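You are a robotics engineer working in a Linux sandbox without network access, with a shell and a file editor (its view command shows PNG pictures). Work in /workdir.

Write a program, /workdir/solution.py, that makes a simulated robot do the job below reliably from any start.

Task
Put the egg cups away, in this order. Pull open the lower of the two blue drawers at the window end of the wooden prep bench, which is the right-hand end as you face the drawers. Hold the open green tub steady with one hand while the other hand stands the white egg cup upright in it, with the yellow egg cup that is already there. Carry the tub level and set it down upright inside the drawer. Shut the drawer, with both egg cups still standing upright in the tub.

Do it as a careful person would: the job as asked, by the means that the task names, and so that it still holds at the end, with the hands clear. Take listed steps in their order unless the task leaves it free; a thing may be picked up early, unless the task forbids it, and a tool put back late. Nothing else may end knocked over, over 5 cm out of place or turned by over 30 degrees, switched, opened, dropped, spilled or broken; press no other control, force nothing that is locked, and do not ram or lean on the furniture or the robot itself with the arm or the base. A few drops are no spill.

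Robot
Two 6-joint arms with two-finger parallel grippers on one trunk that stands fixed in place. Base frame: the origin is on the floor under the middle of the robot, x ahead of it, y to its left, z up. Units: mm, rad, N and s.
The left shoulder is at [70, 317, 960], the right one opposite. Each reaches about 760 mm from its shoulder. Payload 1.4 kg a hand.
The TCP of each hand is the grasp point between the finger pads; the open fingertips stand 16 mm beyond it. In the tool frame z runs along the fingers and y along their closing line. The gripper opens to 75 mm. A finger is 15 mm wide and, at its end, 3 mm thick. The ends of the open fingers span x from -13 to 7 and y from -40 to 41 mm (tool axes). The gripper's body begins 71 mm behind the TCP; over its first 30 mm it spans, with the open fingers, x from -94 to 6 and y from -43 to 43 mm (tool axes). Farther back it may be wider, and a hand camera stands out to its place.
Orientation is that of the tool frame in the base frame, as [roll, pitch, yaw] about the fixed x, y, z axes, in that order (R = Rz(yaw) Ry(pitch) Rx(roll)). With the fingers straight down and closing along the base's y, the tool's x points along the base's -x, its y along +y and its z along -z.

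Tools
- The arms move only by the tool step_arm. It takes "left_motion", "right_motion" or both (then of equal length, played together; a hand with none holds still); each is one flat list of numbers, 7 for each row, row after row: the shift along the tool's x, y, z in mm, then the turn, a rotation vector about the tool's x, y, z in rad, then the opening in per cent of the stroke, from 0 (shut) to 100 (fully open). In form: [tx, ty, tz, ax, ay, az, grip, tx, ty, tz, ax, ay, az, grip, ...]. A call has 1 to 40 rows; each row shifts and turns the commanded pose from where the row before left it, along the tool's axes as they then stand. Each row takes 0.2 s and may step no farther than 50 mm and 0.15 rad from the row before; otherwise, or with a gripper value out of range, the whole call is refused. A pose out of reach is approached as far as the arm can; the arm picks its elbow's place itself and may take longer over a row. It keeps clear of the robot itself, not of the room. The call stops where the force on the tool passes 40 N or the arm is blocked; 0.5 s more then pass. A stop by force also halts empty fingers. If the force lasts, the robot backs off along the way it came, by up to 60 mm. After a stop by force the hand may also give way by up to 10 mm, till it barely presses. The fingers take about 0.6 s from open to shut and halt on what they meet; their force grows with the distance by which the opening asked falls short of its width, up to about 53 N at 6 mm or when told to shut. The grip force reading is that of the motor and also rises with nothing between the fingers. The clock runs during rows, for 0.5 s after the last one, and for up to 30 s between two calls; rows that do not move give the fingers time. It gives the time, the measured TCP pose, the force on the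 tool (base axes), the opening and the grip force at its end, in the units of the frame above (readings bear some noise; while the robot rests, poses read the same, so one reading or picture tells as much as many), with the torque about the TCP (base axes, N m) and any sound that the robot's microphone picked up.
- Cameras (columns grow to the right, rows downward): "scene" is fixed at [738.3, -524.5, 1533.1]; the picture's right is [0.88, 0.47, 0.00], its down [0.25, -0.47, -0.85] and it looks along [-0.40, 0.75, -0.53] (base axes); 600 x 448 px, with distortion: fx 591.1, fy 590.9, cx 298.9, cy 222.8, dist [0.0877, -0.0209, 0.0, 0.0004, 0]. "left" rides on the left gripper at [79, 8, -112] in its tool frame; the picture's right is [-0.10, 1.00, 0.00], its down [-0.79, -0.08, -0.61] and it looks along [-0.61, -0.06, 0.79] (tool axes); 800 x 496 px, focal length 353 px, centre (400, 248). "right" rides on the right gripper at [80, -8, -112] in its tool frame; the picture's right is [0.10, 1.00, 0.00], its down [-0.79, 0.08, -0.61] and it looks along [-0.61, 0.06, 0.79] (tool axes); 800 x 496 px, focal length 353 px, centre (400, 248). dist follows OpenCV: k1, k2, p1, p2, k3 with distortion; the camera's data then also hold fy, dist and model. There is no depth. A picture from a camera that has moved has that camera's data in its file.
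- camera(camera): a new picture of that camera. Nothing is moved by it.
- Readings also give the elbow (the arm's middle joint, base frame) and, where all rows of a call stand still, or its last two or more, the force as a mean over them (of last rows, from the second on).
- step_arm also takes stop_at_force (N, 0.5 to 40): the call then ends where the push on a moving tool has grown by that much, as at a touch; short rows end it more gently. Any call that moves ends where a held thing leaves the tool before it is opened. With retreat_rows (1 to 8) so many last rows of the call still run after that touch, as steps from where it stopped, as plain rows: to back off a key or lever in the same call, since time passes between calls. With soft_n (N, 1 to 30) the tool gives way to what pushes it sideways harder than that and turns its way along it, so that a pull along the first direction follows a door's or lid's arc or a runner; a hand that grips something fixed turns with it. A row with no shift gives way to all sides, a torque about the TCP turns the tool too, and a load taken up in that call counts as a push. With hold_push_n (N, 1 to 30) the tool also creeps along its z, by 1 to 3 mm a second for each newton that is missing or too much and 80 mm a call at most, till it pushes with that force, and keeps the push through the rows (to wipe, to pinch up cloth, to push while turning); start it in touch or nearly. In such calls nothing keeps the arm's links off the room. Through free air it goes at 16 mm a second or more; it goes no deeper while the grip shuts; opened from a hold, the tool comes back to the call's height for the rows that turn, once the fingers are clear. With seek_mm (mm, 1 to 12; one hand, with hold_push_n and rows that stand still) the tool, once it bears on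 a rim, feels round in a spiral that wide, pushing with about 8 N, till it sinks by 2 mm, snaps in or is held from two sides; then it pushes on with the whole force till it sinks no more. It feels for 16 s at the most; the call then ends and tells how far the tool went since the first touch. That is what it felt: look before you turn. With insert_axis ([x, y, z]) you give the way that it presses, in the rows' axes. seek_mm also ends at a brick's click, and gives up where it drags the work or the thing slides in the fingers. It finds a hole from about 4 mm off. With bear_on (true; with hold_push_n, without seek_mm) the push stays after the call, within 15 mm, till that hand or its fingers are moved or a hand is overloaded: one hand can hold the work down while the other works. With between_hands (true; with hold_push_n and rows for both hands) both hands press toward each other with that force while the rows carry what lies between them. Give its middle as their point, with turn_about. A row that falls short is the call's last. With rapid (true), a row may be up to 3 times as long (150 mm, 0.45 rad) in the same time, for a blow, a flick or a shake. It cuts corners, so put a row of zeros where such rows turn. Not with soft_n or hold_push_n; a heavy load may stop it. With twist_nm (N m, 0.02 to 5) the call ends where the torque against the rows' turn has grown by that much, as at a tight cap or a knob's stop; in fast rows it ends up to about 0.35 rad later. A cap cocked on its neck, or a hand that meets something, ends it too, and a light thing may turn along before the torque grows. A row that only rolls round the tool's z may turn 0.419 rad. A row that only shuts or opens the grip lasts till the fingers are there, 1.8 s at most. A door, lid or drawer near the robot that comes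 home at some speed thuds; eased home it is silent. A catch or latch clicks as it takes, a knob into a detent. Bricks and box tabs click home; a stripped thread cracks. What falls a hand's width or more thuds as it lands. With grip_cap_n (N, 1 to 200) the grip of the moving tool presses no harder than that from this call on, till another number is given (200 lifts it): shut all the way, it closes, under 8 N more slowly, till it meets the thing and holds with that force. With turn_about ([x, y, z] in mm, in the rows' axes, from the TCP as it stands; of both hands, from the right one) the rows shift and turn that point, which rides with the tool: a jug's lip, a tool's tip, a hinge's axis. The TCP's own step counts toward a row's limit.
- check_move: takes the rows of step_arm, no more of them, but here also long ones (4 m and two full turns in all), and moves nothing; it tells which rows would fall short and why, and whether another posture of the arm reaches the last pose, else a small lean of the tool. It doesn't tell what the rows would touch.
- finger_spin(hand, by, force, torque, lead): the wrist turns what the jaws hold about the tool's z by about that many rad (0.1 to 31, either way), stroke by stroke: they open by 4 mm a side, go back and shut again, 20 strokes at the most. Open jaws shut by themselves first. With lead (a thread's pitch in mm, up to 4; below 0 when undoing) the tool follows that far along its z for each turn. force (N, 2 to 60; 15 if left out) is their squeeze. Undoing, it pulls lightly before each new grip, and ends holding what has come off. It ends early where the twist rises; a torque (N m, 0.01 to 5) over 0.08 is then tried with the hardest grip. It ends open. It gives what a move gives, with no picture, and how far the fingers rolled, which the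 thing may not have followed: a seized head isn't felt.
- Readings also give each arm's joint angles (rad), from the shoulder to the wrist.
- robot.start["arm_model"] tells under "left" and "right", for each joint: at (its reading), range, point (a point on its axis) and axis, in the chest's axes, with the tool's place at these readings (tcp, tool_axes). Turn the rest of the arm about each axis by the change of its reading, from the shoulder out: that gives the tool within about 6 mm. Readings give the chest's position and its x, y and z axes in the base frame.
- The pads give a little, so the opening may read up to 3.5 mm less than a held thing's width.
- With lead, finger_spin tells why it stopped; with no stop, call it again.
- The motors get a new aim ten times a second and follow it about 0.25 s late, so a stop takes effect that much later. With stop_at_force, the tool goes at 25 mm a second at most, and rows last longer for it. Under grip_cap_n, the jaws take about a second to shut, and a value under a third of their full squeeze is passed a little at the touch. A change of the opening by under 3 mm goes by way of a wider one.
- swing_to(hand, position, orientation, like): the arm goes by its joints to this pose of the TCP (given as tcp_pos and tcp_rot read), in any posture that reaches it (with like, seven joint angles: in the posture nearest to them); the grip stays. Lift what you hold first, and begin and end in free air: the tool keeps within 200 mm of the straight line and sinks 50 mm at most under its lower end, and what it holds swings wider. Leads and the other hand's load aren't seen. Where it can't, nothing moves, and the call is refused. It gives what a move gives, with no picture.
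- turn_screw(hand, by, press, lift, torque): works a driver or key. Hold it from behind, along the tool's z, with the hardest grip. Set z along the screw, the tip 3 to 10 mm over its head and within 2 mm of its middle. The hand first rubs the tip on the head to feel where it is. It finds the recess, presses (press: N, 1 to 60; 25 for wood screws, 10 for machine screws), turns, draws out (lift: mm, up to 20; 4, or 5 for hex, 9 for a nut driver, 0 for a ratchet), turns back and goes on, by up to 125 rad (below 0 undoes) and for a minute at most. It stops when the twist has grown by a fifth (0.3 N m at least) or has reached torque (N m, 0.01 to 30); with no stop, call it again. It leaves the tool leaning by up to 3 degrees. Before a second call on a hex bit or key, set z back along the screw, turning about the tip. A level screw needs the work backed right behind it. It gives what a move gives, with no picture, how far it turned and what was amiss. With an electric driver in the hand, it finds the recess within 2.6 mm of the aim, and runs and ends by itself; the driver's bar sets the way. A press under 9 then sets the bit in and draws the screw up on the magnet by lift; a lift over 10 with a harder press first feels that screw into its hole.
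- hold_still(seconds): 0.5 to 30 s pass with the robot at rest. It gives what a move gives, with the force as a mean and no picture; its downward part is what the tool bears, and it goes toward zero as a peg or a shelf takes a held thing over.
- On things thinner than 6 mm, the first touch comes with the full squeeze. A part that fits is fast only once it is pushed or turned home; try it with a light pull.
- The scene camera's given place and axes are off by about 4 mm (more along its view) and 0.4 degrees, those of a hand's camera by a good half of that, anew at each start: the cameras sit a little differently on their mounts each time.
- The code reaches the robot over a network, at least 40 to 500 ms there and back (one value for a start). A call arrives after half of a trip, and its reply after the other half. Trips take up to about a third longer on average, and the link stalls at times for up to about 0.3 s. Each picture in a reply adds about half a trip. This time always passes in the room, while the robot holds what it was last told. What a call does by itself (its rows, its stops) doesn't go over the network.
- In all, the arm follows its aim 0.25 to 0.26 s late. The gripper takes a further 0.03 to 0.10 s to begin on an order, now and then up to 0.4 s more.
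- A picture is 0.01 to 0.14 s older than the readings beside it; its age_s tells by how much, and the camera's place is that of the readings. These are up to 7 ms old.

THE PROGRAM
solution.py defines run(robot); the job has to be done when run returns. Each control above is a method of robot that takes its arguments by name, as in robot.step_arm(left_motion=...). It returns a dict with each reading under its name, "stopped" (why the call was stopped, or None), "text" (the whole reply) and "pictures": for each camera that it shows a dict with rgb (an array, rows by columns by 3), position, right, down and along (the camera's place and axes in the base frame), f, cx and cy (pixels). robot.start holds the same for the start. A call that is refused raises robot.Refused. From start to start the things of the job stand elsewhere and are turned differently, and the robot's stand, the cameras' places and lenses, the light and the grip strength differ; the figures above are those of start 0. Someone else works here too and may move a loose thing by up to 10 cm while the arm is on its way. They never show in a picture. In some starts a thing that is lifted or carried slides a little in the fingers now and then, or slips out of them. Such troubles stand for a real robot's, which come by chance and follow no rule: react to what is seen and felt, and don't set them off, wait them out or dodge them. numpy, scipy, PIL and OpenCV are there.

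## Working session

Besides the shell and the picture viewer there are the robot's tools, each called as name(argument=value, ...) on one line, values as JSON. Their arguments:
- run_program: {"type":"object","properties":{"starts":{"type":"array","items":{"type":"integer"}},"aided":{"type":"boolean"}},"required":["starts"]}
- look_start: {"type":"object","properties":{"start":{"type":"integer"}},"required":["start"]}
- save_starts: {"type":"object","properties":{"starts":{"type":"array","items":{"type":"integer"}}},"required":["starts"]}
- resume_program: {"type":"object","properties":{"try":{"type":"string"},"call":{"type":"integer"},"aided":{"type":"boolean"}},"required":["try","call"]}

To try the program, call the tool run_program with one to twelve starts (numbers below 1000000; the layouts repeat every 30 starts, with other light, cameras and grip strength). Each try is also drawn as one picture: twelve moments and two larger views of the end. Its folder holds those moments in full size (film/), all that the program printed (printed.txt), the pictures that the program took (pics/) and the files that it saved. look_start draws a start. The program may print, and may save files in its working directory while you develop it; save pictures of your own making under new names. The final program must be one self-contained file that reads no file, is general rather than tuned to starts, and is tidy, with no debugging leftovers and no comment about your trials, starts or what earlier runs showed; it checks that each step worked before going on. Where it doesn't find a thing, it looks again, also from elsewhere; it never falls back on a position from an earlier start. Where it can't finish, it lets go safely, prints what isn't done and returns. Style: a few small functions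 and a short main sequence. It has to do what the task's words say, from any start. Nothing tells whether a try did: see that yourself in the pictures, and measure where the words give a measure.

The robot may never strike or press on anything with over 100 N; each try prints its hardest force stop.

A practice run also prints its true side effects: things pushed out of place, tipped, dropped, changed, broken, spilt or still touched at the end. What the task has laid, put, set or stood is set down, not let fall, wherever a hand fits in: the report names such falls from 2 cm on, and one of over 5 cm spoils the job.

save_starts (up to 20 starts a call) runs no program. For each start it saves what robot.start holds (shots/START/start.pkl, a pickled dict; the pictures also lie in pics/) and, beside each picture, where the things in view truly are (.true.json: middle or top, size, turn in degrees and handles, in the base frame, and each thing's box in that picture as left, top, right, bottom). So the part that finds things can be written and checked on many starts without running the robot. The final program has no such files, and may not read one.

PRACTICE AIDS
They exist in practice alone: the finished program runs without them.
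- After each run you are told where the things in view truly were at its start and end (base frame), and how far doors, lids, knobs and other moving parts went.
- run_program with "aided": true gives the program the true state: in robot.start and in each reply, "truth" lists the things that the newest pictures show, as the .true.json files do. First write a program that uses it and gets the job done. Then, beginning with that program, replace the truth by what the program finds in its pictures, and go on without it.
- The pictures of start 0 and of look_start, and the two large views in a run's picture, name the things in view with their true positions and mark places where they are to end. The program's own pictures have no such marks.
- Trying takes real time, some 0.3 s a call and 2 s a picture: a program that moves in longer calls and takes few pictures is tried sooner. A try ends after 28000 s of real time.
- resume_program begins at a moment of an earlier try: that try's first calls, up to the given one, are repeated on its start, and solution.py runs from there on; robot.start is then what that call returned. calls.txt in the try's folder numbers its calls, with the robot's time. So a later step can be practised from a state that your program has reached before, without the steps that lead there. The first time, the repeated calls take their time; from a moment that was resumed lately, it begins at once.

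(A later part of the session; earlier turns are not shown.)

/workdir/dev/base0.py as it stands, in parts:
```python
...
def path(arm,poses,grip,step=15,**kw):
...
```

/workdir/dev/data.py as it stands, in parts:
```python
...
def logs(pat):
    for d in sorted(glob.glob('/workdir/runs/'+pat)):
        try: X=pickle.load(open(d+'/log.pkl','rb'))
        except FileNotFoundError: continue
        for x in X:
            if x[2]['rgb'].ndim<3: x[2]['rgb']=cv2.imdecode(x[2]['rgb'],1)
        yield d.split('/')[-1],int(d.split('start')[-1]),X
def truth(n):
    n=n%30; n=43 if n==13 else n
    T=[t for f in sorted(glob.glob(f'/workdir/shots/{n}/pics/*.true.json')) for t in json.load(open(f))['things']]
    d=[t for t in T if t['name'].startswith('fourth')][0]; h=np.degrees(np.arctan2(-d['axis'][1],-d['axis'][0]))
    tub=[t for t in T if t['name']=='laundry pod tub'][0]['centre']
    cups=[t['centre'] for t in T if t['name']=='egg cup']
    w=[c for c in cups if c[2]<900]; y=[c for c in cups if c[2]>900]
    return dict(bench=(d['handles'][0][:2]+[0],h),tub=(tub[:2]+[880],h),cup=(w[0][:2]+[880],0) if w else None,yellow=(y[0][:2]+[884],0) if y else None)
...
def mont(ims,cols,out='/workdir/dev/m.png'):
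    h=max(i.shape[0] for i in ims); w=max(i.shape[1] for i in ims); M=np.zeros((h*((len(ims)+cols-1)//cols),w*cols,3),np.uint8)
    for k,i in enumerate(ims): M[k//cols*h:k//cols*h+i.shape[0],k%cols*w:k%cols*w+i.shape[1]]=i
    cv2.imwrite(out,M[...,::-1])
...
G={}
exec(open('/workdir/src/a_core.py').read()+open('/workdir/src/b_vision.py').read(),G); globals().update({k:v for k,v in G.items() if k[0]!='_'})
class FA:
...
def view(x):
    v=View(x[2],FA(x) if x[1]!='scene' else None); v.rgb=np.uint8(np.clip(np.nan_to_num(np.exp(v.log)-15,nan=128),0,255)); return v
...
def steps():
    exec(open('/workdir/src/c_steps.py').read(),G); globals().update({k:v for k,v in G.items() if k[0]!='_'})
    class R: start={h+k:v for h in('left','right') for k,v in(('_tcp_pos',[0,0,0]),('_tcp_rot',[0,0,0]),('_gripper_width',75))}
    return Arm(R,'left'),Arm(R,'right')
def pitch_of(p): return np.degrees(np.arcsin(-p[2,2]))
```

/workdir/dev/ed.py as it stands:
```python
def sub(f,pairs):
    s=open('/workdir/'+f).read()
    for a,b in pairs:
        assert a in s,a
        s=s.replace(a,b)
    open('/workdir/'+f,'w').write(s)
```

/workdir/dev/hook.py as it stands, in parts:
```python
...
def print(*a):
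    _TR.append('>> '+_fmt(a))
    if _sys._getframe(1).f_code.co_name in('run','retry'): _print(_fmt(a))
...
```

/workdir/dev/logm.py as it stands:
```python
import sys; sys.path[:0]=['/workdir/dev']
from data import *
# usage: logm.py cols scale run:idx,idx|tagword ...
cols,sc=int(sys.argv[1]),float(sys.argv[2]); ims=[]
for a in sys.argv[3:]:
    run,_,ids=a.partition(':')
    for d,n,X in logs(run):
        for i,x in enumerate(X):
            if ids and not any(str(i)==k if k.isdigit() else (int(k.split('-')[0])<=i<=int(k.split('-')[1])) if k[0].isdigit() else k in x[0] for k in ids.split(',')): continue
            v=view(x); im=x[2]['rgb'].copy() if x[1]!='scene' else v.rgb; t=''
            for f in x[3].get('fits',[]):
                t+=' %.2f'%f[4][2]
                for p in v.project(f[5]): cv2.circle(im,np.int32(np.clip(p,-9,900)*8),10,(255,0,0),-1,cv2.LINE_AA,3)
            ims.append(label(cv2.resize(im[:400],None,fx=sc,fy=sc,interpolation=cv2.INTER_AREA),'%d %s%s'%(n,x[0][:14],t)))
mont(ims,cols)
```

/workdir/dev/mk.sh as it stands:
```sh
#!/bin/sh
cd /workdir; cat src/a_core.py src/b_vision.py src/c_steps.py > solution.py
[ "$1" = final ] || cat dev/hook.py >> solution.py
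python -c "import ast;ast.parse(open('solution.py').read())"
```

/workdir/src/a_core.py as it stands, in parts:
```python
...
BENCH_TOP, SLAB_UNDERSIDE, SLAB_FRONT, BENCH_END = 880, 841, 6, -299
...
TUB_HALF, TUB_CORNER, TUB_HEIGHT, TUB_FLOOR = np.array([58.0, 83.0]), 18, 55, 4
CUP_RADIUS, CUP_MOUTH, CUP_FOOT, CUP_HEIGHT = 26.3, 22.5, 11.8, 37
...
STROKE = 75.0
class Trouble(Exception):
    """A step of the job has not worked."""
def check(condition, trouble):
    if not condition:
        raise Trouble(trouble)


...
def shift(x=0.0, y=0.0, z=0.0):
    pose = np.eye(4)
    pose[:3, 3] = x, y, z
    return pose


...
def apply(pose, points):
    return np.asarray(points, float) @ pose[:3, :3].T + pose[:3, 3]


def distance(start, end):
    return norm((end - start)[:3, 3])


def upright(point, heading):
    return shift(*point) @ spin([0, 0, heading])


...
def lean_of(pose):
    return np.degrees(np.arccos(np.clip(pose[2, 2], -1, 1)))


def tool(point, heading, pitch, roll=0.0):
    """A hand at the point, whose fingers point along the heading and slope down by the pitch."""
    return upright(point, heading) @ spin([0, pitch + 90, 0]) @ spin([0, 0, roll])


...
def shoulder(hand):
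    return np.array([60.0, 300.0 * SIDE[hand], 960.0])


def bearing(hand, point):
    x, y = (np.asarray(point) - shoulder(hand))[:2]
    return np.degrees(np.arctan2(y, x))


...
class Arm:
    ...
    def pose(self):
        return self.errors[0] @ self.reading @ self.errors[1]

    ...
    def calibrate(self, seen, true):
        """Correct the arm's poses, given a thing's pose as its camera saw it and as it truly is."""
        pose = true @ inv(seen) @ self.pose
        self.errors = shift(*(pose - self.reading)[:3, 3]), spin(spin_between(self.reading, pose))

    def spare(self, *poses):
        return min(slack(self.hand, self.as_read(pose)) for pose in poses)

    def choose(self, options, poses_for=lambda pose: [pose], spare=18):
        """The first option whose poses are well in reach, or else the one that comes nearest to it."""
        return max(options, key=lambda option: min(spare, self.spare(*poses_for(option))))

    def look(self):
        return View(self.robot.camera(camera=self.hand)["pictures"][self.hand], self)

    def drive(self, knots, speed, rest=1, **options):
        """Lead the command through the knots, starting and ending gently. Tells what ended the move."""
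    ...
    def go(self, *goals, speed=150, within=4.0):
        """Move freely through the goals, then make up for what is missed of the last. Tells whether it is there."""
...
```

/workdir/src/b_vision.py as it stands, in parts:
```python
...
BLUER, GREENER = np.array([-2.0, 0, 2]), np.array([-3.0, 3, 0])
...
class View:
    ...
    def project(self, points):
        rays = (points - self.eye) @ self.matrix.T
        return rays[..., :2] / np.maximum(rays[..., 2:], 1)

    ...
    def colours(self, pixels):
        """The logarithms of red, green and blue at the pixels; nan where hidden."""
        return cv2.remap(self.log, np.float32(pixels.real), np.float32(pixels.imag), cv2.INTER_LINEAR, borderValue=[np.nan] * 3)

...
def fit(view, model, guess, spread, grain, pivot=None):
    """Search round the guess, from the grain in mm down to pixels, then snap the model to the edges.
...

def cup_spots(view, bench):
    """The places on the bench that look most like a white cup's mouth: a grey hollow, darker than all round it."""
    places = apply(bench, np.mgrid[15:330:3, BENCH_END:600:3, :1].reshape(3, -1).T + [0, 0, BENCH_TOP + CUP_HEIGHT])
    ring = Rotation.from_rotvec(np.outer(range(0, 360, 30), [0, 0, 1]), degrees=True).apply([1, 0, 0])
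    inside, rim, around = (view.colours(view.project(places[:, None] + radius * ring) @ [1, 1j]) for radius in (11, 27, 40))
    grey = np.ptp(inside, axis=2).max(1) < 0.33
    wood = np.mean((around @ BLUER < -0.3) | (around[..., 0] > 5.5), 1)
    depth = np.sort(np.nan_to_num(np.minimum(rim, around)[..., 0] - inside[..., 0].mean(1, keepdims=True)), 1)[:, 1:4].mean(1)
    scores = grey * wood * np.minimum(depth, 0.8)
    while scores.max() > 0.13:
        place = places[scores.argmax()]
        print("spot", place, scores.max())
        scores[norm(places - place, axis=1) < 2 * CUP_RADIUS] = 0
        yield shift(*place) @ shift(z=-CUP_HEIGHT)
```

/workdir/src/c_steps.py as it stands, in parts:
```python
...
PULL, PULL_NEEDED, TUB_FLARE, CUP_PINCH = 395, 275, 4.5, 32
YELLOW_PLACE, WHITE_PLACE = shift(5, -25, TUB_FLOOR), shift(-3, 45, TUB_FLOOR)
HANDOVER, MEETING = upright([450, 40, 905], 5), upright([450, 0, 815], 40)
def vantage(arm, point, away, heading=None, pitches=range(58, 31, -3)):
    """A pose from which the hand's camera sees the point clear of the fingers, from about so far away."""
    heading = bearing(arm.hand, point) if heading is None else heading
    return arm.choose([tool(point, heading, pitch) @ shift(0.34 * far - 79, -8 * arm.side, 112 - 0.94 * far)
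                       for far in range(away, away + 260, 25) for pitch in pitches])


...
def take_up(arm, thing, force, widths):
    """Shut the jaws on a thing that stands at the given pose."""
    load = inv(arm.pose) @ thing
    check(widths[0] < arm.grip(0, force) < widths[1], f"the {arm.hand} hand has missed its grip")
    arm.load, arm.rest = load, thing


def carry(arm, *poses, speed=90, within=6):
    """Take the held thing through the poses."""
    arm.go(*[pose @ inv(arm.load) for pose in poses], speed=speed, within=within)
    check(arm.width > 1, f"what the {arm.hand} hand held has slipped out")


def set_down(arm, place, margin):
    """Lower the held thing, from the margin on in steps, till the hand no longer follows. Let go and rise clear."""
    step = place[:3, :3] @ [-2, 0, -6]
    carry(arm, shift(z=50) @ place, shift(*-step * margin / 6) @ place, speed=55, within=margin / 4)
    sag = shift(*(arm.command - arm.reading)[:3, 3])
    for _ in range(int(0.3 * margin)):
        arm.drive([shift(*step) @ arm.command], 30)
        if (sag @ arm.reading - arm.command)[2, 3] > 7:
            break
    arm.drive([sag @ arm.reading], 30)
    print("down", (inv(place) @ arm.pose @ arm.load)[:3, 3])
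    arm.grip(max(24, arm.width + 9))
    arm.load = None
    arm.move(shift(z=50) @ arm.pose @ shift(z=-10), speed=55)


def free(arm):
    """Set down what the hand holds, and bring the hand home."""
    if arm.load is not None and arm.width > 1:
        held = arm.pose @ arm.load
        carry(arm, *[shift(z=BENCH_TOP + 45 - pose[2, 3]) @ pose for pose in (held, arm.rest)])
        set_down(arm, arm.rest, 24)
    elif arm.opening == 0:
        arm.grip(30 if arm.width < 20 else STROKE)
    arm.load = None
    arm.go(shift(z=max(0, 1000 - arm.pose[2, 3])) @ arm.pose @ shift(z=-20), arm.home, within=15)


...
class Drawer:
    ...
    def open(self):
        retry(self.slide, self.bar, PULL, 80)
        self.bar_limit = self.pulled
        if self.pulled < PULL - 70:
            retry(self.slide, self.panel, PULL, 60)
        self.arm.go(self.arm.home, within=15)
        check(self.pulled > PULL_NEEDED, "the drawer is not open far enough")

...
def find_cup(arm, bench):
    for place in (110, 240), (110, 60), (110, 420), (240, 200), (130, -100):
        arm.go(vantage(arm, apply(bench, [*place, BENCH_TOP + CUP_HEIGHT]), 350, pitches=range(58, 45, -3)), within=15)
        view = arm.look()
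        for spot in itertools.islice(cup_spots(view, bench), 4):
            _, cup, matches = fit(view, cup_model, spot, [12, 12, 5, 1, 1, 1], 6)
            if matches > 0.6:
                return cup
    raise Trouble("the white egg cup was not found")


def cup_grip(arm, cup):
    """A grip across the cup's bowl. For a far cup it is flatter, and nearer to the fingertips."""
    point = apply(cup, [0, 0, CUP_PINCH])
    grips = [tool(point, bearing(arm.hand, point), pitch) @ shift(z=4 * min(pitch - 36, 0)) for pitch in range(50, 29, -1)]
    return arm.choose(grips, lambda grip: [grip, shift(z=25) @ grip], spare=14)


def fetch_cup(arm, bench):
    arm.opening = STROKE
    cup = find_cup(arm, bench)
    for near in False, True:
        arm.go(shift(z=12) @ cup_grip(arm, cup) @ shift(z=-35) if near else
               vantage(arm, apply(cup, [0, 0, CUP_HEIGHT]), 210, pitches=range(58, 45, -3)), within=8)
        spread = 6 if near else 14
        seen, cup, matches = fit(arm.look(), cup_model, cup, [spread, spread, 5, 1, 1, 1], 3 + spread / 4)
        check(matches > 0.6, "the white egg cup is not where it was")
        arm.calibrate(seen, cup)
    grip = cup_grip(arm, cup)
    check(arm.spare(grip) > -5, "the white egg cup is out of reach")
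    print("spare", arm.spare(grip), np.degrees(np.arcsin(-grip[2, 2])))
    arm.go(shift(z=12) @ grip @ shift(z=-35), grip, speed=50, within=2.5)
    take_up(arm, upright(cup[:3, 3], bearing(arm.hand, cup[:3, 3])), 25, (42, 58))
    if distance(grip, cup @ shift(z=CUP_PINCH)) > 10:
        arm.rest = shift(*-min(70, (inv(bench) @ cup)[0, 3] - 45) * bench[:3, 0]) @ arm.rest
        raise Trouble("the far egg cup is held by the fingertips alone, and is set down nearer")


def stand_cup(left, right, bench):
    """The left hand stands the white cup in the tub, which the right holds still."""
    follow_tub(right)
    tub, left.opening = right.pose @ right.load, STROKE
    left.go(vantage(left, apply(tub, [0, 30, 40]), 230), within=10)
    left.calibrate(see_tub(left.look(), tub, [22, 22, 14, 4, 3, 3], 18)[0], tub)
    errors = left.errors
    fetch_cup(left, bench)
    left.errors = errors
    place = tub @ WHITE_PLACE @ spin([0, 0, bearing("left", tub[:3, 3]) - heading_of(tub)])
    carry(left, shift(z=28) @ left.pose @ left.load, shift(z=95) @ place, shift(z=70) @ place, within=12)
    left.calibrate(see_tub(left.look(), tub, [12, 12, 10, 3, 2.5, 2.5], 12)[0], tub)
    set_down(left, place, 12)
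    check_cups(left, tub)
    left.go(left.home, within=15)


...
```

```bash
cd /workdir && python - <<'E'
import sys; sys.path.insert(0,'dev')
from ed import sub
s=open('src/b_vision.py').read()
s=s[:s.index('def cup_spots')]+'''def hollowness(view, mouths):
    """How much each point looks like the middle of a white cup's mouth: grey, and darker than all round it."""
    ring = Rotation.from_rotvec(np.outer(range(0, 360, 30), [0, 0, 1]), degrees=True).apply([1, 0, 0])
    inside, rim, around = (view.colours(view.project(mouths[:, None] + radius * ring) @ [1, 1j]) for radius in (11, 27, 40))
    grey = np.ptp(inside, axis=2).max(1) < 0.33
    wood = np.mean((around @ BLUER < -0.3) | (around[..., 0] > 5.5), 1)
    depths = np.nan_to_num(np.minimum(rim, around)[..., 0] - inside[..., 0].mean(1, keepdims=True))
    return grey * wood * np.clip(np.sort(depths, 1)[:, 1:4].mean(1), 0, 0.8)


def cup_spots(view, bench):
    """The places on the bench where a white cup may stand, the likeliest first."""
    mouths = apply(bench, np.mgrid[15:330:3, BENCH_END:600:3, :1].reshape(3, -1).T + [0, 0, BENCH_TOP + CUP_HEIGHT])
    scores = hollowness(view, mouths)
    while scores.max() > 0.13:
        mouth = mouths[scores.argmax()]
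        scores[norm(mouths - mouth, axis=1) < 2 * CUP_RADIUS] = 0
        yield shift(*mouth) @ shift(z=-CUP_HEIGHT)


def see_cup(view, guess, spread):
    """The white cup near the guess, as seen and as it stands on the bench; None if it is not there."""
    seen, level, matches = fit(view, cup_model, guess, [spread, spread, 5, 1, 1, 1], 3 + spread / 4)
    mouths = apply(seen, np.mgrid[-9:10:3, -9:10:3, :1].reshape(3, -1).T + [0, 0, CUP_HEIGHT])
    print("spot", hollowness(view, mouths).max())
    return (seen, level) if matches > 0.25 and matches + hollowness(view, mouths).max() > 0.7 else None
'''
open('src/b_vision.py','w').write(s)
sub('src/c_steps.py',[("shift(-3, 45, TUB_FLOOR)","shift(-4, 48, TUB_FLOOR)"),
('''            _, cup, matches = fit(view, cup_model, spot, [12, 12, 5, 1, 1, 1], 6)
            if matches > 0.6:
                return cup
''','''            if found := see_cup(view, spot, 12):
                return found[1]
'''),
('''    """A grip across the cup's bowl. For a far cup it is flatter, and nearer to the fingertips."""''','''    """A grip across the cup's bowl. For a far cup it is flatter, and at last nearer to the fingertips."""'''),
('''    grips = [tool(point, bearing(arm.hand, point), pitch) @ shift(z=4 * min(pitch - 36, 0)) for pitch in range(50, 29, -1)]
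    return arm.choose(grips, lambda grip: [grip, shift(z=25) @ grip], spare=14)
''','''    grips = [tool(point, bearing(arm.hand, point), pitch) for pitch in range(50, 29, -1)]
    return arm.choose(grips + [grips[-1] @ shift(z=-back) for back in (3, 6, 9, 12)], spare=9)
'''),
('''        spread = 6 if near else 14
        seen, cup, matches = fit(arm.look(), cup_model, cup, [spread, spread, 5, 1, 1, 1], 3 + spread / 4)
        check(matches > 0.6, "the white egg cup is not where it was")
        arm.calibrate(seen, cup)
''','''        found = see_cup(arm.look(), cup, 6 if near else 14)
        check(found, "the white egg cup is not where it was")
        arm.calibrate(*found)
        cup = found[1]
'''),
('''    if distance(grip, cup @ shift(z=CUP_PINCH)) > 10:
        arm.rest = shift(*-min(70, (inv(bench) @ cup)[0, 3] - 45) * bench[:3, 0]) @ arm.rest
        raise Trouble("the far egg cup is held by the fingertips alone, and is set down nearer")
''','''    if lean_of(grip) < 90 + 40.5:
        arm.rest = shift(*-min(70, (inv(bench) @ cup)[0, 3] - 45) * bench[:3, 0]) @ arm.rest
        raise Trouble("the far egg cup is held too flat to go into the tub, and is set down nearer")
'''),
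])
E
cat > dev/z34.py <<'E'
import sys; sys.path[:0]=['/workdir/dev']
from data import *
L,R=steps()
from data import *
for n in range(30):
    t=truth(n)
    if not t['cup']: print(n,None); continue
    c=upright(*t['cup']); g=cup_grip(L,c); b=upright(*t['bench'])
    print(n,c[:2,3],'bench',(inv(b)@c)[:2,3],'r %.0f'%norm((c[:3,3]-shoulder('left'))[:2]),'rR %.0f'%norm((c[:3,3]-shoulder('right'))[:2]),'pitch %.0f'%pitch_of(g),'back %.0f'%distance(g,c@shift(z=32)),'spare %.0f %.0f'%(L.spare(g),L.spare(shift(z=28)@g)))
E
python dev/z34.py
```

```text
0 [516. 639.] bench [224.9 188.1] r 568 rR 1044 pitch 50 back 0 spare 58 47
1 [534. 141.] bench [ 42. 292.] r 500 rR 647 pitch 50 back 0 spare 121 109
2 [638. 166.] bench [ 96. 267.] r 593 rR 742 pitch 50 back 0 spare 35 24
3 [673. 224.] bench [131. 325.] r 618 rR 806 pitch 50 back 0 spare 12 2
4 [579. 291.] bench [ 37. 342.] r 519 rR 787 pitch 50 back 0 spare 104 92
5 [447. 564.] bench [172.5 183.8] r 468 rR 947 pitch 50 back 0 spare 149 136
6 [681. 197.] bench [139. 298.] r 629 rR 795 pitch 47 back 0 spare 13 3
7 [635. 224.] bench [ 43. 325.] r 580 rR 778 pitch 50 back 0 spare 47 36
8 [687. 271.] bench [ 95. 322.] r 628 rR 848 pitch 48 back 0 spare 10 1
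9 [601. 160.] bench [109. 261.] r 559 rR 710 pitch 50 back 0 spare 67 56
10 [698. 172.] bench [156. 323.] r 651 rR 794 pitch 42 back 0 spare 13 4
11 [458. 583.] bench [144.2 239. ] r 488 rR 969 pitch 50 back 0 spare 131 119
12 [627. 179.] bench [ 85. 230.] r 580 rR 742 pitch 50 back 0 spare 47 37
13 [486. 626.] bench [193.7 149.9] r 536 rR 1019 pitch 50 back 0 spare 88 76
14 [477. 556.] bench [188.8 106.8] r 489 rR 952 pitch 50 back 0 spare 131 118
15 [672. 160.] bench [130. 261.] r 628 rR 766 pitch 48 back 0 spare 10 1
16 [646. 137.] bench [104. 288.] r 608 rR 731 pitch 50 back 0 spare 20 10
17 [531. 168.] bench [ 39. 219.] r 489 rR 664 pitch 50 back 0 spare 131 118
18 [710. 184.] bench [118. 285.] r 660 rR 810 pitch 40 back 0 spare 12 3
19 [742. 108.] bench [200. 159.] r 709 rR 795 pitch 30 back 12 spare 10 3
20 [690.  78.] bench [148. 229.] r 668 rR 735 pitch 38 back 0 spare 12 4
21 [764.  63.] bench [222. 164.] r 743 rR 792 pitch 30 back 12 spare -23 -30
22 [678. 206.] bench [186. 257.] r 625 rR 799 pitch 48 back 0 spare 13 3
23 [607. 181.] bench [ 65. 282.] r 560 rR 728 pitch 50 back 0 spare 66 55
24 [612. 105.] bench [ 70. 256.] r 585 rR 685 pitch 50 back 0 spare 42 32
25 [679. 231.] bench [137. 332.] r 623 rR 816 pitch 49 back 0 spare 11 1
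26 [476. 616.] bench [180.3 200.1] r 522 rR 1006 pitch 50 back 0 spare 100 89
27 [545. 137.] bench [ 53. 238.] r 512 rR 653 pitch 50 back 0 spare 110 98
28 [638. 166.] bench [ 96. 317.] r 593 rR 742 pitch 50 back 0 spare 35 24
29 [648.  78.] bench [ 56. 229.] r 629 rR 699 pitch 48 back 0 spare 10 0
```

```bash
cd /workdir && cat > dev/z35.py <<'E'
import sys; sys.path[:0]=['/workdir/dev']
from data import *
ims=[]
for d,n,X in logs('016_start65'):
    for i in (12,13,2):
        ims.append(X[i][2]['rgb'])
ims.append(cv2.resize(cv2.imread('/workdir/start0/pics/000_scene.png')[...,::-1],None,fx=1.1,fy=1.1))
mont(ims,2)
E
python dev/z35.py
```

```text
(no output)
```

View /workdir/dev/m.png

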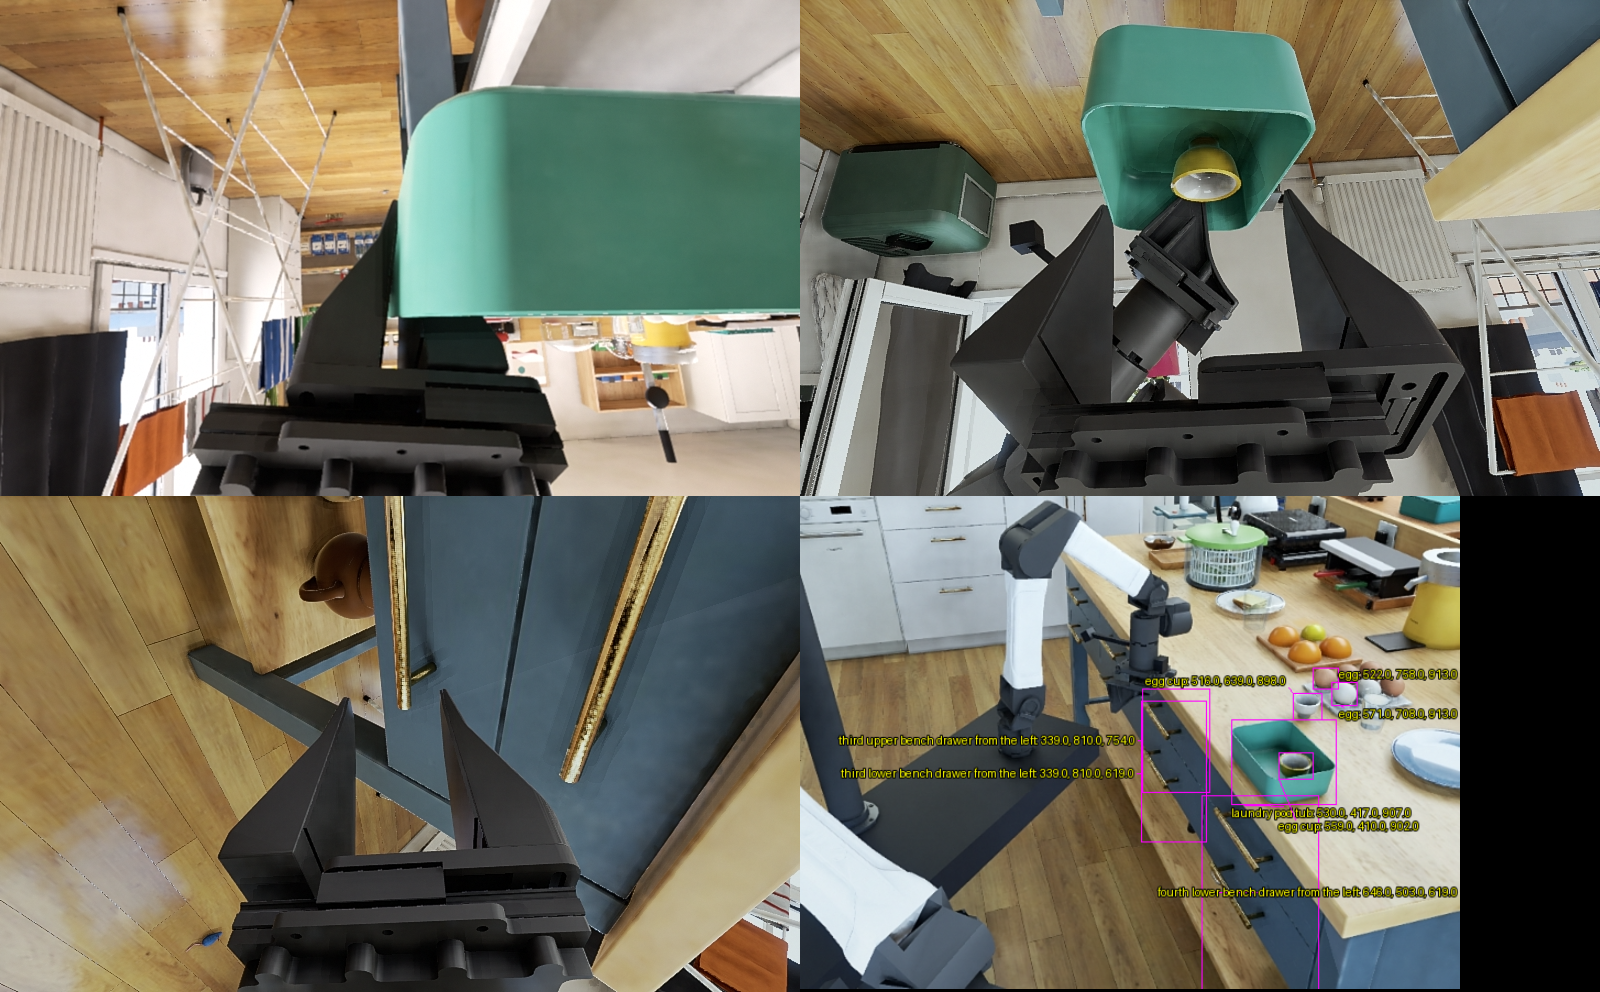

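```bash
cd /workdir && cp src/c_steps.py dev/c_steps_016.py && python - <<'E'
s=open('src/c_steps.py').read()
a=s.index('def cup_grip'); b=s.index('def stand_cup')
s=s[:a]+'''def cup_grip(arm, cup):
    """A grip across the cup's bowl, flatter for a far cup."""
    point = apply(cup, [0, 0, CUP_PINCH])
    return arm.choose([tool(point, bearing(arm.hand, point), pitch) for pitch in range(50, 35, -1)], spare=10)


def sight_cup(arm, pose, cup, spread):
    """Look at the cup from the pose, and correct the arm's poses by it. Its x then points away from the arm."""
    arm.go(pose, within=8)
    found = see_cup(arm.look(), cup, spread)
    check(found, "the white egg cup is not where it was")
    arm.calibrate(*found)
    return upright(found[1][:3, 3], bearing(arm.hand, found[1][:3, 3]))


def draw_nearer(arm, cup):
    """Lay the back of a finger across the mouth of a far cup, and slide the cup towards the arm."""
    across = tool([18, 0, CUP_HEIGHT + 7], 0, 16, -90)
    arm.grip(6)
    cup = sight_cup(arm, cup @ shift(-45, 0, 30) @ across, cup, 12)
    print("spare", arm.spare(cup @ across), 16)
    check(arm.spare(cup @ across) > -8, "the white egg cup is out of reach")
    arm.go(cup @ shift(-6, 0, 22) @ across, cup @ shift(z=12) @ across, speed=50, within=3)
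    arm.look()
    touch_down(arm, cup[:3, :3] @ [0, 0, -6], 6)
    arm.look()
    arm.drive([shift(*cup[:3, :3] @ [-90, 0, 0]) @ arm.command], 35)
    arm.look()
    arm.drive([shift(z=25) @ arm.reading, shift(z=70) @ arm.reading], 50)
    arm.look()


def fetch_cup(arm, bench):
    for _ in range(3):
        arm.opening = STROKE
        cup = find_cup(arm, bench)
        cup = sight_cup(arm, vantage(arm, apply(cup, [0, 0, CUP_HEIGHT]), 210, pitches=range(58, 45, -3)), cup, 14)
        if arm.spare(cup_grip(arm, cup)) > 9:
            break
        draw_nearer(arm, cup)
    cup = sight_cup(arm, shift(z=12) @ cup_grip(arm, cup) @ shift(z=-35), cup, 6)
    grip = cup_grip(arm, cup)
    print("spare", arm.spare(grip), np.degrees(np.arcsin(-grip[2, 2])))
    arm.go(shift(z=12) @ grip @ shift(z=-35), grip, speed=50, within=2.5)
    take_up(arm, cup, 25, (42, 58))


'''+s[b:]
open('src/c_steps.py','w').write(s)
import sys; sys.path.insert(0,'dev')
from ed import sub
sub('src/c_steps.py',[('''def set_down(arm, place, margin):
    """Lower the held thing, from the margin on in steps, till the hand no longer follows. Let go and rise clear."""
''','''def touch_down(arm, step, count):
    """Lower the hand in steps till it no longer follows. Gives the command that takes the strain off again."""
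    sag = shift(*(arm.command - arm.reading)[:3, 3])
    for _ in range(count):
        arm.drive([shift(*step) @ arm.command], 30)
        if (sag @ arm.reading - arm.command)[2, 3] > 7:
            break
    return sag @ arm.reading


def set_down(arm, place, margin):
    """Lower the held thing, from the margin on by touch. Let go and rise clear."""
'''),
('''    sag = shift(*(arm.command - arm.reading)[:3, 3])
    for _ in range(int(0.3 * margin)):
        arm.drive([shift(*step) @ arm.command], 30)
        if (sag @ arm.reading - arm.command)[2, 3] > 7:
            break
    arm.drive([sag @ arm.reading], 30)
''','''    arm.drive([touch_down(arm, step, int(0.3 * margin))], 30)
'''),
("carry(left, shift(z=28) @ left.pose @ left.load,","carry(left, left.pose @ left.load @ shift(-12, 0, 28),"),
("[shift(z=BENCH_TOP + 45 - pose[2, 3]) @ pose for","[shift(z=BENCH_TOP + 45 - pose[2, 3]) @ pose @ shift(-15) for"),
])
E
cat > dev/z36.py <<'E'
import sys; sys.path[:0]=['/workdir/dev']
from data import *
L,R=steps()
from data import *
for n in (19,21):
    t=truth(n); c=upright(t['cup'][0],bearing('left',t['cup'][0]))
    for roll in (90,-90):
        print(n,roll,[[round(L.spare(c@tool([18,0,44],h,p,roll))) for h in (-10,-5,0,5,10)] for p in (12,16,20)])
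E
python dev/z36.py
```

```text
19 90 [[49, 47, 43, 37, 30], [44, 42, 38, 32, 25], [38, 36, 31, 26, 18]]
19 -90 [[30, 37, 43, 47, 49], [25, 32, 38, 42, 44], [18, 26, 31, 36, 38]]
21 90 [[15, 13, 8, 3, -4], [10, 8, 4, -2, -9], [4, 1, -3, -8, -16]]
21 -90 [[-4, 3, 8, 13, 15], [-9, -2, 4, 8, 10], [-16, -8, -3, 1, 4]]
```

```bash
cd /workdir && python - <<'E'
import sys; sys.path.insert(0,'dev')
from ed import sub
sub('src/c_steps.py',[("across = tool([18, 0, CUP_HEIGHT + 7], 0, 16, -90)","across = tool([18, -2, CUP_HEIGHT + 7], -8, 16, 90)")])
E
sh dev/mk.sh
```

```text
(no output)
```

run_program(starts=[51,49,38,52], aided=true)

```text
start 51: the program ran to its end; ended at 293 s after 133 calls; force stops 0; side effects: none; picture: runs/017_start51/film.png
truly, at the start (base frame, mm): fourth lower bench drawer from the left middle [762.0, -101.0, 619.0], slid to 0.0 (shut 0.0, open 405.0); egg cup middle [764.0, 63.0, 898.0], turned 165.0 degrees; laundry pod tub middle [620.0, -80.0, 907.0], turned 90.0 degrees; pod tub top [620.0, -80.0, 884.0], turned 90.0 degrees; egg cup middle [635.0, -105.0, 902.0], turned 90.0 degrees; third upper bench drawer from the left middle [763.0, 333.0, 754.0], slid to 0.0 (shut 0.0, open 405.0); fourth upper bench drawer from the left middle [763.0, -101.0, 754.0], slid to 0.0 (shut 0.0, open 405.0)
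truly, at the end (base frame, mm): fourth lower bench drawer from the left middle [761.0, -101.0, 619.0], slid to 0.8 (shut 0.0, open 405.0); egg cup middle [823.0, -82.0, 620.0], turned 103.0 degrees; laundry pod tub middle [821.0, -119.0, 625.0], turned 91.0 degrees
truly, parts that move: fourth lower bench drawer from the left slides from 0 (shut) to 405 (open) mm: 0 at the start, 0 to 358.3 on the way, 0.8 at the end; third upper bench drawer from the left slides from 0 (shut) to 405 (open) mm: 0 at the start, 0 to 0 on the way, 0 at the end; fourth upper bench drawer from the left slides from 0 (shut) to 405 (open) mm: 0 at the start, 0 to 0 on the way, 0 at the end

start 49: the program ran to its end; ended at 322 s after 130 calls; force stops 1, the hardest at 40 N; side effects: none; picture: runs/017_start49/film.png
truly, at the start (base frame, mm): fourth lower bench drawer from the left middle [762.0, -51.0, 619.0], slid to 0.0 (shut 0.0, open 405.0); egg cup middle [742.0, 108.0, 898.0], turned 15.0 degrees; laundry pod tub middle [620.0, -30.0, 907.0], turned 90.0 degrees; pod tub top [620.0, -30.0, 884.0], turned 90.0 degrees; egg cup middle [635.0, -55.0, 902.0], turned 90.0 degrees; third upper bench drawer from the left middle [763.0, 383.0, 754.0], slid to 0.0 (shut 0.0, open 405.0)
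truly, at the end (base frame, mm): fourth lower bench drawer from the left middle [762.0, -51.0, 619.0], slid to 0.4 (shut 0.0, open 405.0); egg cup middle [811.0, -22.0, 620.0], turned -47.0 degrees; laundry pod tub middle [813.0, -66.0, 625.0], turned 90.0 degrees
truly, parts that move: fourth lower bench drawer from the left slides from 0 (shut) to 405 (open) mm: 0 at the start, 0 to 348.6 on the way, 0.4 at the end; third upper bench drawer from the left slides from 0 (shut) to 405 (open) mm: 0 at the start, 0 to 0 on the way, 0 at the end; fourth upper bench drawer from the left slides from 0 (shut) to 405 (open) mm: 0 at the start, 0 to 0 on the way, 0 at the end
Trying again: the hand missed the drawer

start 38: the program ran to its end; ended at 246 s after 120 calls; force stops 0; side effects: none; picture: runs/017_start38/film.png
truly, at the start (base frame, mm): fourth lower bench drawer from the left middle [812.0, -51.0, 619.0], slid to 0.0 (shut 0.0, open 405.0); egg cup middle [687.0, 271.0, 898.0], turned -125.0 degrees; laundry pod tub middle [670.0, -30.0, 907.0], turned 90.0 degrees; pod tub top [670.0, -30.0, 884.0], turned 90.0 degrees; egg cup middle [685.0, -55.0, 902.0], turned 90.0 degrees; third upper bench drawer from the left middle [813.0, 383.0, 754.0], slid to 0.0 (shut 0.0, open 405.0)
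truly, at the end (base frame, mm): fourth lower bench drawer from the left middle [454.0, -51.0, 619.0], slid to 358.0 (shut 0.0, open 405.0); egg cup middle [758.0, 272.0, 898.0], turned -124.0 degrees; laundry pod tub middle [673.0, -29.0, 907.0], turned 90.0 degrees; pod tub top [673.0, -29.0, 884.0], turned 90.0 degrees; fourth lower bench drawer from the left top [510.0, -51.0, 598.0], turned -90.0 degrees
truly, parts that move: fourth lower bench drawer from the left slides from 0 (shut) to 405 (open) mm: 0 at the start, 0 to 358 on the way, 358 at the end; third upper bench drawer from the left slides from 0 (shut) to 405 (open) mm: 0 at the start, 0 to 0 on the way, 0 at the end; fourth upper bench drawer from the left slides from 0 (shut) to 405 (open) mm: 0 at the start, 0 to 0 on the way, 0 at the end
Trying again: the white egg cup is not where it was
Trying again: the white egg cup was not found
Trying again: the white egg cup was not found
Trying again: the white egg cup was not found
Stopped: the white egg cup was not found. Not done: standing the egg cup in the tub, stowing the tub, shutting the drawer.

start 52: the program ran to its end; ended at 289 s after 113 calls; force stops 0; side effects: none; picture: runs/017_start52/film.png
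truly, at the start (base frame, mm): fourth lower bench drawer from the left middle [712.0, -51.0, 619.0], slid to 0.0 (shut 0.0, open 405.0); egg cup middle [678.0, 206.0, 898.0], turned -90.0 degrees; laundry pod tub middle [570.0, -30.0, 907.0], turned 90.0 degrees; pod tub top [570.0, -30.0, 884.0], turned 90.0 degrees; egg cup middle [585.0, -55.0, 902.0], turned 90.0 degrees; third upper bench drawer from the left middle [713.0, 383.0, 754.0], slid to 0.0 (shut 0.0, open 405.0); egg middle [805.0, 217.0, 913.0], turned -84.0 degrees; third lower bench drawer from the left middle [712.0, 383.0, 619.0], slid to -0.0 (shut 0.0, open 405.0); fourth upper bench drawer from the left middle [713.0, -51.0, 754.0], slid to 0.0 (shut 0.0, open 405.0); egg middle [805.0, 147.0, 913.0], turned -82.0 degrees
truly, at the end (base frame, mm): fourth lower bench drawer from the left middle [712.0, -51.0, 619.0], slid to -0.0 (shut 0.0, open 405.0); egg cup middle [739.0, -18.0, 620.0], turned -163.0 degrees; laundry pod tub middle [739.0, -62.0, 625.0], turned 88.0 degrees
truly, parts that move: fourth lower bench drawer from the left slides from 0 (shut) to 405 (open) mm: 0 at the start, 0 to 296.4 on the way, -0 at the end; third upper bench drawer from the left slides from 0 (shut) to 405 (open) mm: 0 at the start, 0 to 0 on the way, 0 at the end; third lower bench drawer from the left slides from 0 (shut) to 405 (open) mm: -0 at the start, -0 to -0 on the way, -0 at the end; fourth upper bench drawer from the left slides from 0 (shut) to 405 (open) mm: 0 at the start, 0 to 0 on the way, 0 at the end
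```

```bash
cd /workdir && python dev/sum.py '017*'; for r in 51 49; do n=$(grep -n ">> spare" runs/017_start$r/trace.txt | head -1| cut -d: -f1); sed -n "$((n-9)),$((n+22))p" runs/017_start$r/trace.txt | sed -e 's/lau\[.*//' -e 's/  */ /g' | cut -c1-130; done
```

```text
017_start38 b96 b92 b88 b78 P324 p99 F+2 P365 t++ t99 t++ p40 t65 S-1 t61 S-1 t90 c49 s69 c55 s64 c24 s01 <<Trying again: the white egg cup is not where it was>> t59 S-0 t89 c41 s00 c17 s00 c29 s04 c13 s00 <<Trying again: the white egg cup was not found>> t57 S0 t88 c28 s17 c46 s00 c28 s15 c12 s10 <<Trying again: the white egg cup was not found>> t57 S1 t89 c14 s00 <<Trying again: the white egg cup was not found>> t59 S1 t88 c14 s00 c38 s00 c14 s00 <<Stopped: the white egg cup was not found. Not done: standing the egg cup in the tub, stowing the tub, shutting the drawer.>> D+9 | tilt 2 2 | 
017_start49 b91 b88 b89 b85 P298 p++ F+3 P359 t99 t++ t94 p48 t96 S-0 t82 S-0 t88 c94 s60 c86 s52 c74 s10 p16 c90 s50 c81 s60 c81 s36 p50 t81 D-2 t89 cy94 cy96 [ 15 -24 4] [-2 44 4] t94 S-1 D+0 t99 cy++ cy97 [ 14 -24 4] [-3 44 4] p++ F+2 P296 p61 F-4 <<Trying again: the hand missed the drawer>> p86 F-5 P-3 b90 b92 H0.34 | tilt 2 3 | #113 STOP go<take_hold<slide; #124 click
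017_start51 b89 b91 b89 b76 P283 p++ F+5 P365 t70 t99 t92 p50 t96 S-2 t86 S-3 t86 c85 s36 c79 s34 c88 s34 p16 c87 s49 c72 s52 c68 s20 p38 t85 D+1 t85 cy93 cy94 [ 15 -26 4] [ 2 37 4] t93 S-3 D-2 t96 cy99 cy97 [ 14 -27 4] [ 1 35 4] p99 F+3 P290 p59 F-6 P-0 b91 b91 H0.14 | tilt 2 5 | #56 short:draw_nearer:the arm is stretched; #58 short:draw_nearer:the arm is stretched; #69 short:find_cup:(1 is at the shoulder); #127 click
017_start52 b87 b85 b87 b72 P244 p++ F+1 P302 t++ t96 t99 p50 t96 S-1 t93 S-1 t88 c77 s62 c55 s47 c54 s29 p50 t80 D-6 t85 cy88 cy90 [ 16 -25 4] [-1 44 4] t97 S-1 D+1 t98 cy++ cy99 [ 14 -25 4] [-3 43 4] p99 F+2 P247 p46 F-2 P2 b88 b93 H0.87 | tilt 2 2 | #107 click
 #50 111.2 l go<sight_cup<fetch_cup [ 566 132 1055] lag [-2.5 1.6 4.4] w 75.0 
 #51 [pic 12 left] egg[764, 63, 898] t0 y165.0 
 fit cup_model q 0.79 seen [769. 66.9 876.7] head -0.0 lean 0.6 d [-0.5 -4.4 -3.3]
>> spot 0.34
 #52 113.8 l grip<draw_nearer<fetch_cup [ 568 131 1051] lag [-0.4 0.7 0.1] w 6.4 
 #53 118.3 l go<sight_cup<draw_nearer [745 72 948] lag [-1.5 -1.5 3.8] w 6.4 
 #54 [pic 13 left] egg[764, 63, 898] t0 y165.0 
 fit cup_model q 0.88 seen [770.1 62.5 881.6] head -18.2 lean 1.0 d [-0.5 -3.3 1.6]
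>> spot 0.34
>> spare -0.37 16
 #55 121.6 l go<draw_nearer<fetch_cup [790 58 941] lag [-1.3 -1.5 16.8] w 6.4 
 #56 122.7 l go<draw_nearer<fetch_cup [791 58 945] lag [-0. -1.8 34.4] w 6.1 left hand out of reach, approached as far as the arm 
 #57 124.6 l go<draw_nearer<fetch_cup [786 60 899] lag [ -3.5 1.9 -28.5] w 6.5 
 #58 126.1 l go<draw_nearer<fetch_cup [789 59 935] lag [ -3.8 3.1 -21.3] w 6.5 left hand out of reach, approached as far as the ar
 #59 [pic 14 left] egg[765, 63, 898] t0 y165.0 
 #60 127.5 l touch_down<draw_nearer<fetch_cup [788 60 904] lag [ -1.1 0.5 -24.6] w 6.4 
 #61 128.6 l touch_down<draw_nearer<fetch_cup [790 59 919] lag [ 1.1 -0.5 -3.8] w 5.9 
 #62 129.7 l touch_down<draw_nearer<fetch_cup [790 59 919] lag [0.1 0.1 1.7] w 6.0 
 #63 130.8 l touch_down<draw_nearer<fetch_cup [789 59 919] lag [-0.2 -0.3 8. ] w 6.0 
 #64 [pic 15 left] egg[759, 65, 899] t3 y165.0 
 #65 135.2 l draw_nearer<fetch_cup<stand_cup [710 87 918] lag [ 5.8 -0.8 6.8] w 6.0 
 #66 [pic 16 left] egg[687, 92, 899] t5 y165.0 
 #67 138.6 l draw_nearer<fetch_cup<stand_cup [710 88 958] lag [ 0.1 0.9 -29.7] w 6.4 
 #68 [pic 17 left] egg[686, 93, 898] t0 y165.0 
 #69 143.3 l go<find_cup<fetch_cup [ 520 170 1074] lag [ 13.5 -5.9 -27.7] w 74.6 left hand out of reach, approached as far as the 
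 #70 145.2 l go<find_cup<fetch_cup [ 508 175 1079] lag [ 1.2 -1.4 7.1] w 74.6 
 #71 [pic 18 left] egg[686, 93, 898] t0 y165.0 
 fit cup_model q 0.87 seen [705.8 93.9 885.4] head 0.0 lean 0.6 d [-3.9 -4.5 5.4]
>> spot 0.49
 #72 149.0 l go<sight_cup<fetch_cup [ 608 122 1009] lag [ 1.2 1.8 18.9] w 74.6 
 #73 150.2 l go<sight_cup<fetch_cup [ 611 117 1003] lag [ 4. 0. 24.4] w 74.6 
 #74 [pic 19 left] egg[686, 93, 898] t0 y165.0 
 #45 [pic 12 left] egg[742, 108, 898] t0 y15.0 
 fit cup_model q 0.86 seen [754.4 116.7 884.7] head -0.0 lean 0.6 d [-2.4 -7. 4.7]
>> spot 0.52
 #46 116.7 l grip<draw_nearer<fetch_cup [ 628 147 1019] lag [0.1 2.8 1.4] w 5.3 
 #47 121.4 l go<sight_cup<draw_nearer [717 116 968] lag [-0.1 -0.9 8.7] w 5.3 
 #48 122.7 l go<sight_cup<draw_nearer [718 119 962] lag [ 0.8 -1.5 9.7] w 5.3 
 #49 [pic 13 left] egg[742, 108, 898] t0 y15.0 
 fit cup_model q 0.74 seen [749.5 113.2 888.3] head -14.9 lean 1.1 d [-3.8 -2.4 8.3]
>> spot 0.10
>> spare 38.60 16
 #50 126.3 l go<draw_nearer<fetch_cup [754 108 946] lag [-1.3 0.2 5.4] w 5.3 
 #51 127.6 l go<draw_nearer<fetch_cup [757 106 951] lag [ 0. -0. 6.2] w 5.3 
 #52 [pic 14 left] egg[742, 108, 898] t0 y15.0 
 #53 129.5 l touch_down<draw_nearer<fetch_cup [758 107 949] lag [ 0.5 0.4 10. ] w 5.3 
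 #54 130.8 l touch_down<draw_nearer<fetch_cup [758 106 943] lag [ 1. -0. 10.4] w 5.3 
 #55 132.1 l touch_down<draw_nearer<fetch_cup [758 106 937] lag [ 1.3 -0.1 9.8] w 5.3 
 #56 133.4 l touch_down<draw_nearer<fetch_cup [758 105 933] lag [ 1.3 -1.5 12.4] w 5.2 
 #57 134.8 l touch_down<draw_nearer<fetch_cup [760 106 932] lag [ 2.5 -0.7 17.1] w 5.2 
 #58 [pic 15 left] egg[743, 108, 899] t3 y15.0 
 #59 139.7 l draw_nearer<fetch_cup<stand_cup [679 129 932] lag [ 8.6 -1.1 17.3] w 4.8 
 #60 [pic 16 left] egg[665, 133, 898] t0 y15.0 
 #61 143.7 l draw_nearer<fetch_cup<stand_cup [679 130 988] lag [ 0.4 1.4 -14. ] w 5.0 
 #62 [pic 17 left] egg[663, 134, 898] t0 y15.0 
 #63 149.2 l go<find_cup<fetch_cup [ 498 208 1109] lag [0.1 0.7 1. ] w 74.5 
 #64 [pic 18 left] egg[663, 134, 898] t0 y15.0 
 fit cup_model q 0.90 seen [666.2 145.8 870.7] head -0.0 lean 1.0 d [ 9.3 -7.5 -9.3]
>> spot 0.50
 #65 153.5 l go<sight_cup<fetch_cup [ 612 149 1004] lag [1.2 2.4 3.6] w 74.5 
 #66 [pic 19 left] egg[663, 134, 898] t0 y15.0 
 fit cup_model q 0.81 seen [669.3 139.3 874.1] head -0.0 lean 0.5 d [-1.5 -5.3 -5.9]
>> spot 0.60
 #67 156.5 l go<sight_cup<fetch_cup [638 143 962] lag [0.7 2.7 5.7] w 74.5 
```

```bash
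cd /workdir && grep "pic" runs/017_start38/trace.txt | sed -n 12,22p | cut -c1-60; python dev/logm.py 3 0.62 '017_start38:13,14,17-23'
```

```text
  #45 [pic 11 left] egg[687, 271, 898] t0 y-125.0 lau[456, 1
  #47 [pic 12 left] egg[687, 271, 898] t0 y-125.0 lau[456, 1
  #49 [pic 13 left] egg[758, 272, 898] t0 y-124.0 lau[455, 1
  #51 [pic 14 right] egg[758, 272, 898] t0 y-124.0 lau[455, 
  #53 [pic 15 left] egg[758, 272, 898] t0 y-124.0 lau[455, 1
  #55 [pic 16 left] egg[758, 272, 898] t0 y-124.0 lau[455, 1
  #57 [pic 17 left] egg[758, 272, 898] t0 y-124.0 lau[455, 1
  #59 [pic 18 left] egg[758, 272, 898] t0 y-124.0 lau[454, 1
  #61 [pic 19 left] egg[758, 272, 898] t0 y-124.0 lau[454, 1
  #63 [pic 20 left] egg[758, 272, 898] t0 y-124.0 lau[454, 1
  #65 [pic 21 right] egg[758, 272, 898] t0 y-124.0 lau[454, 
```

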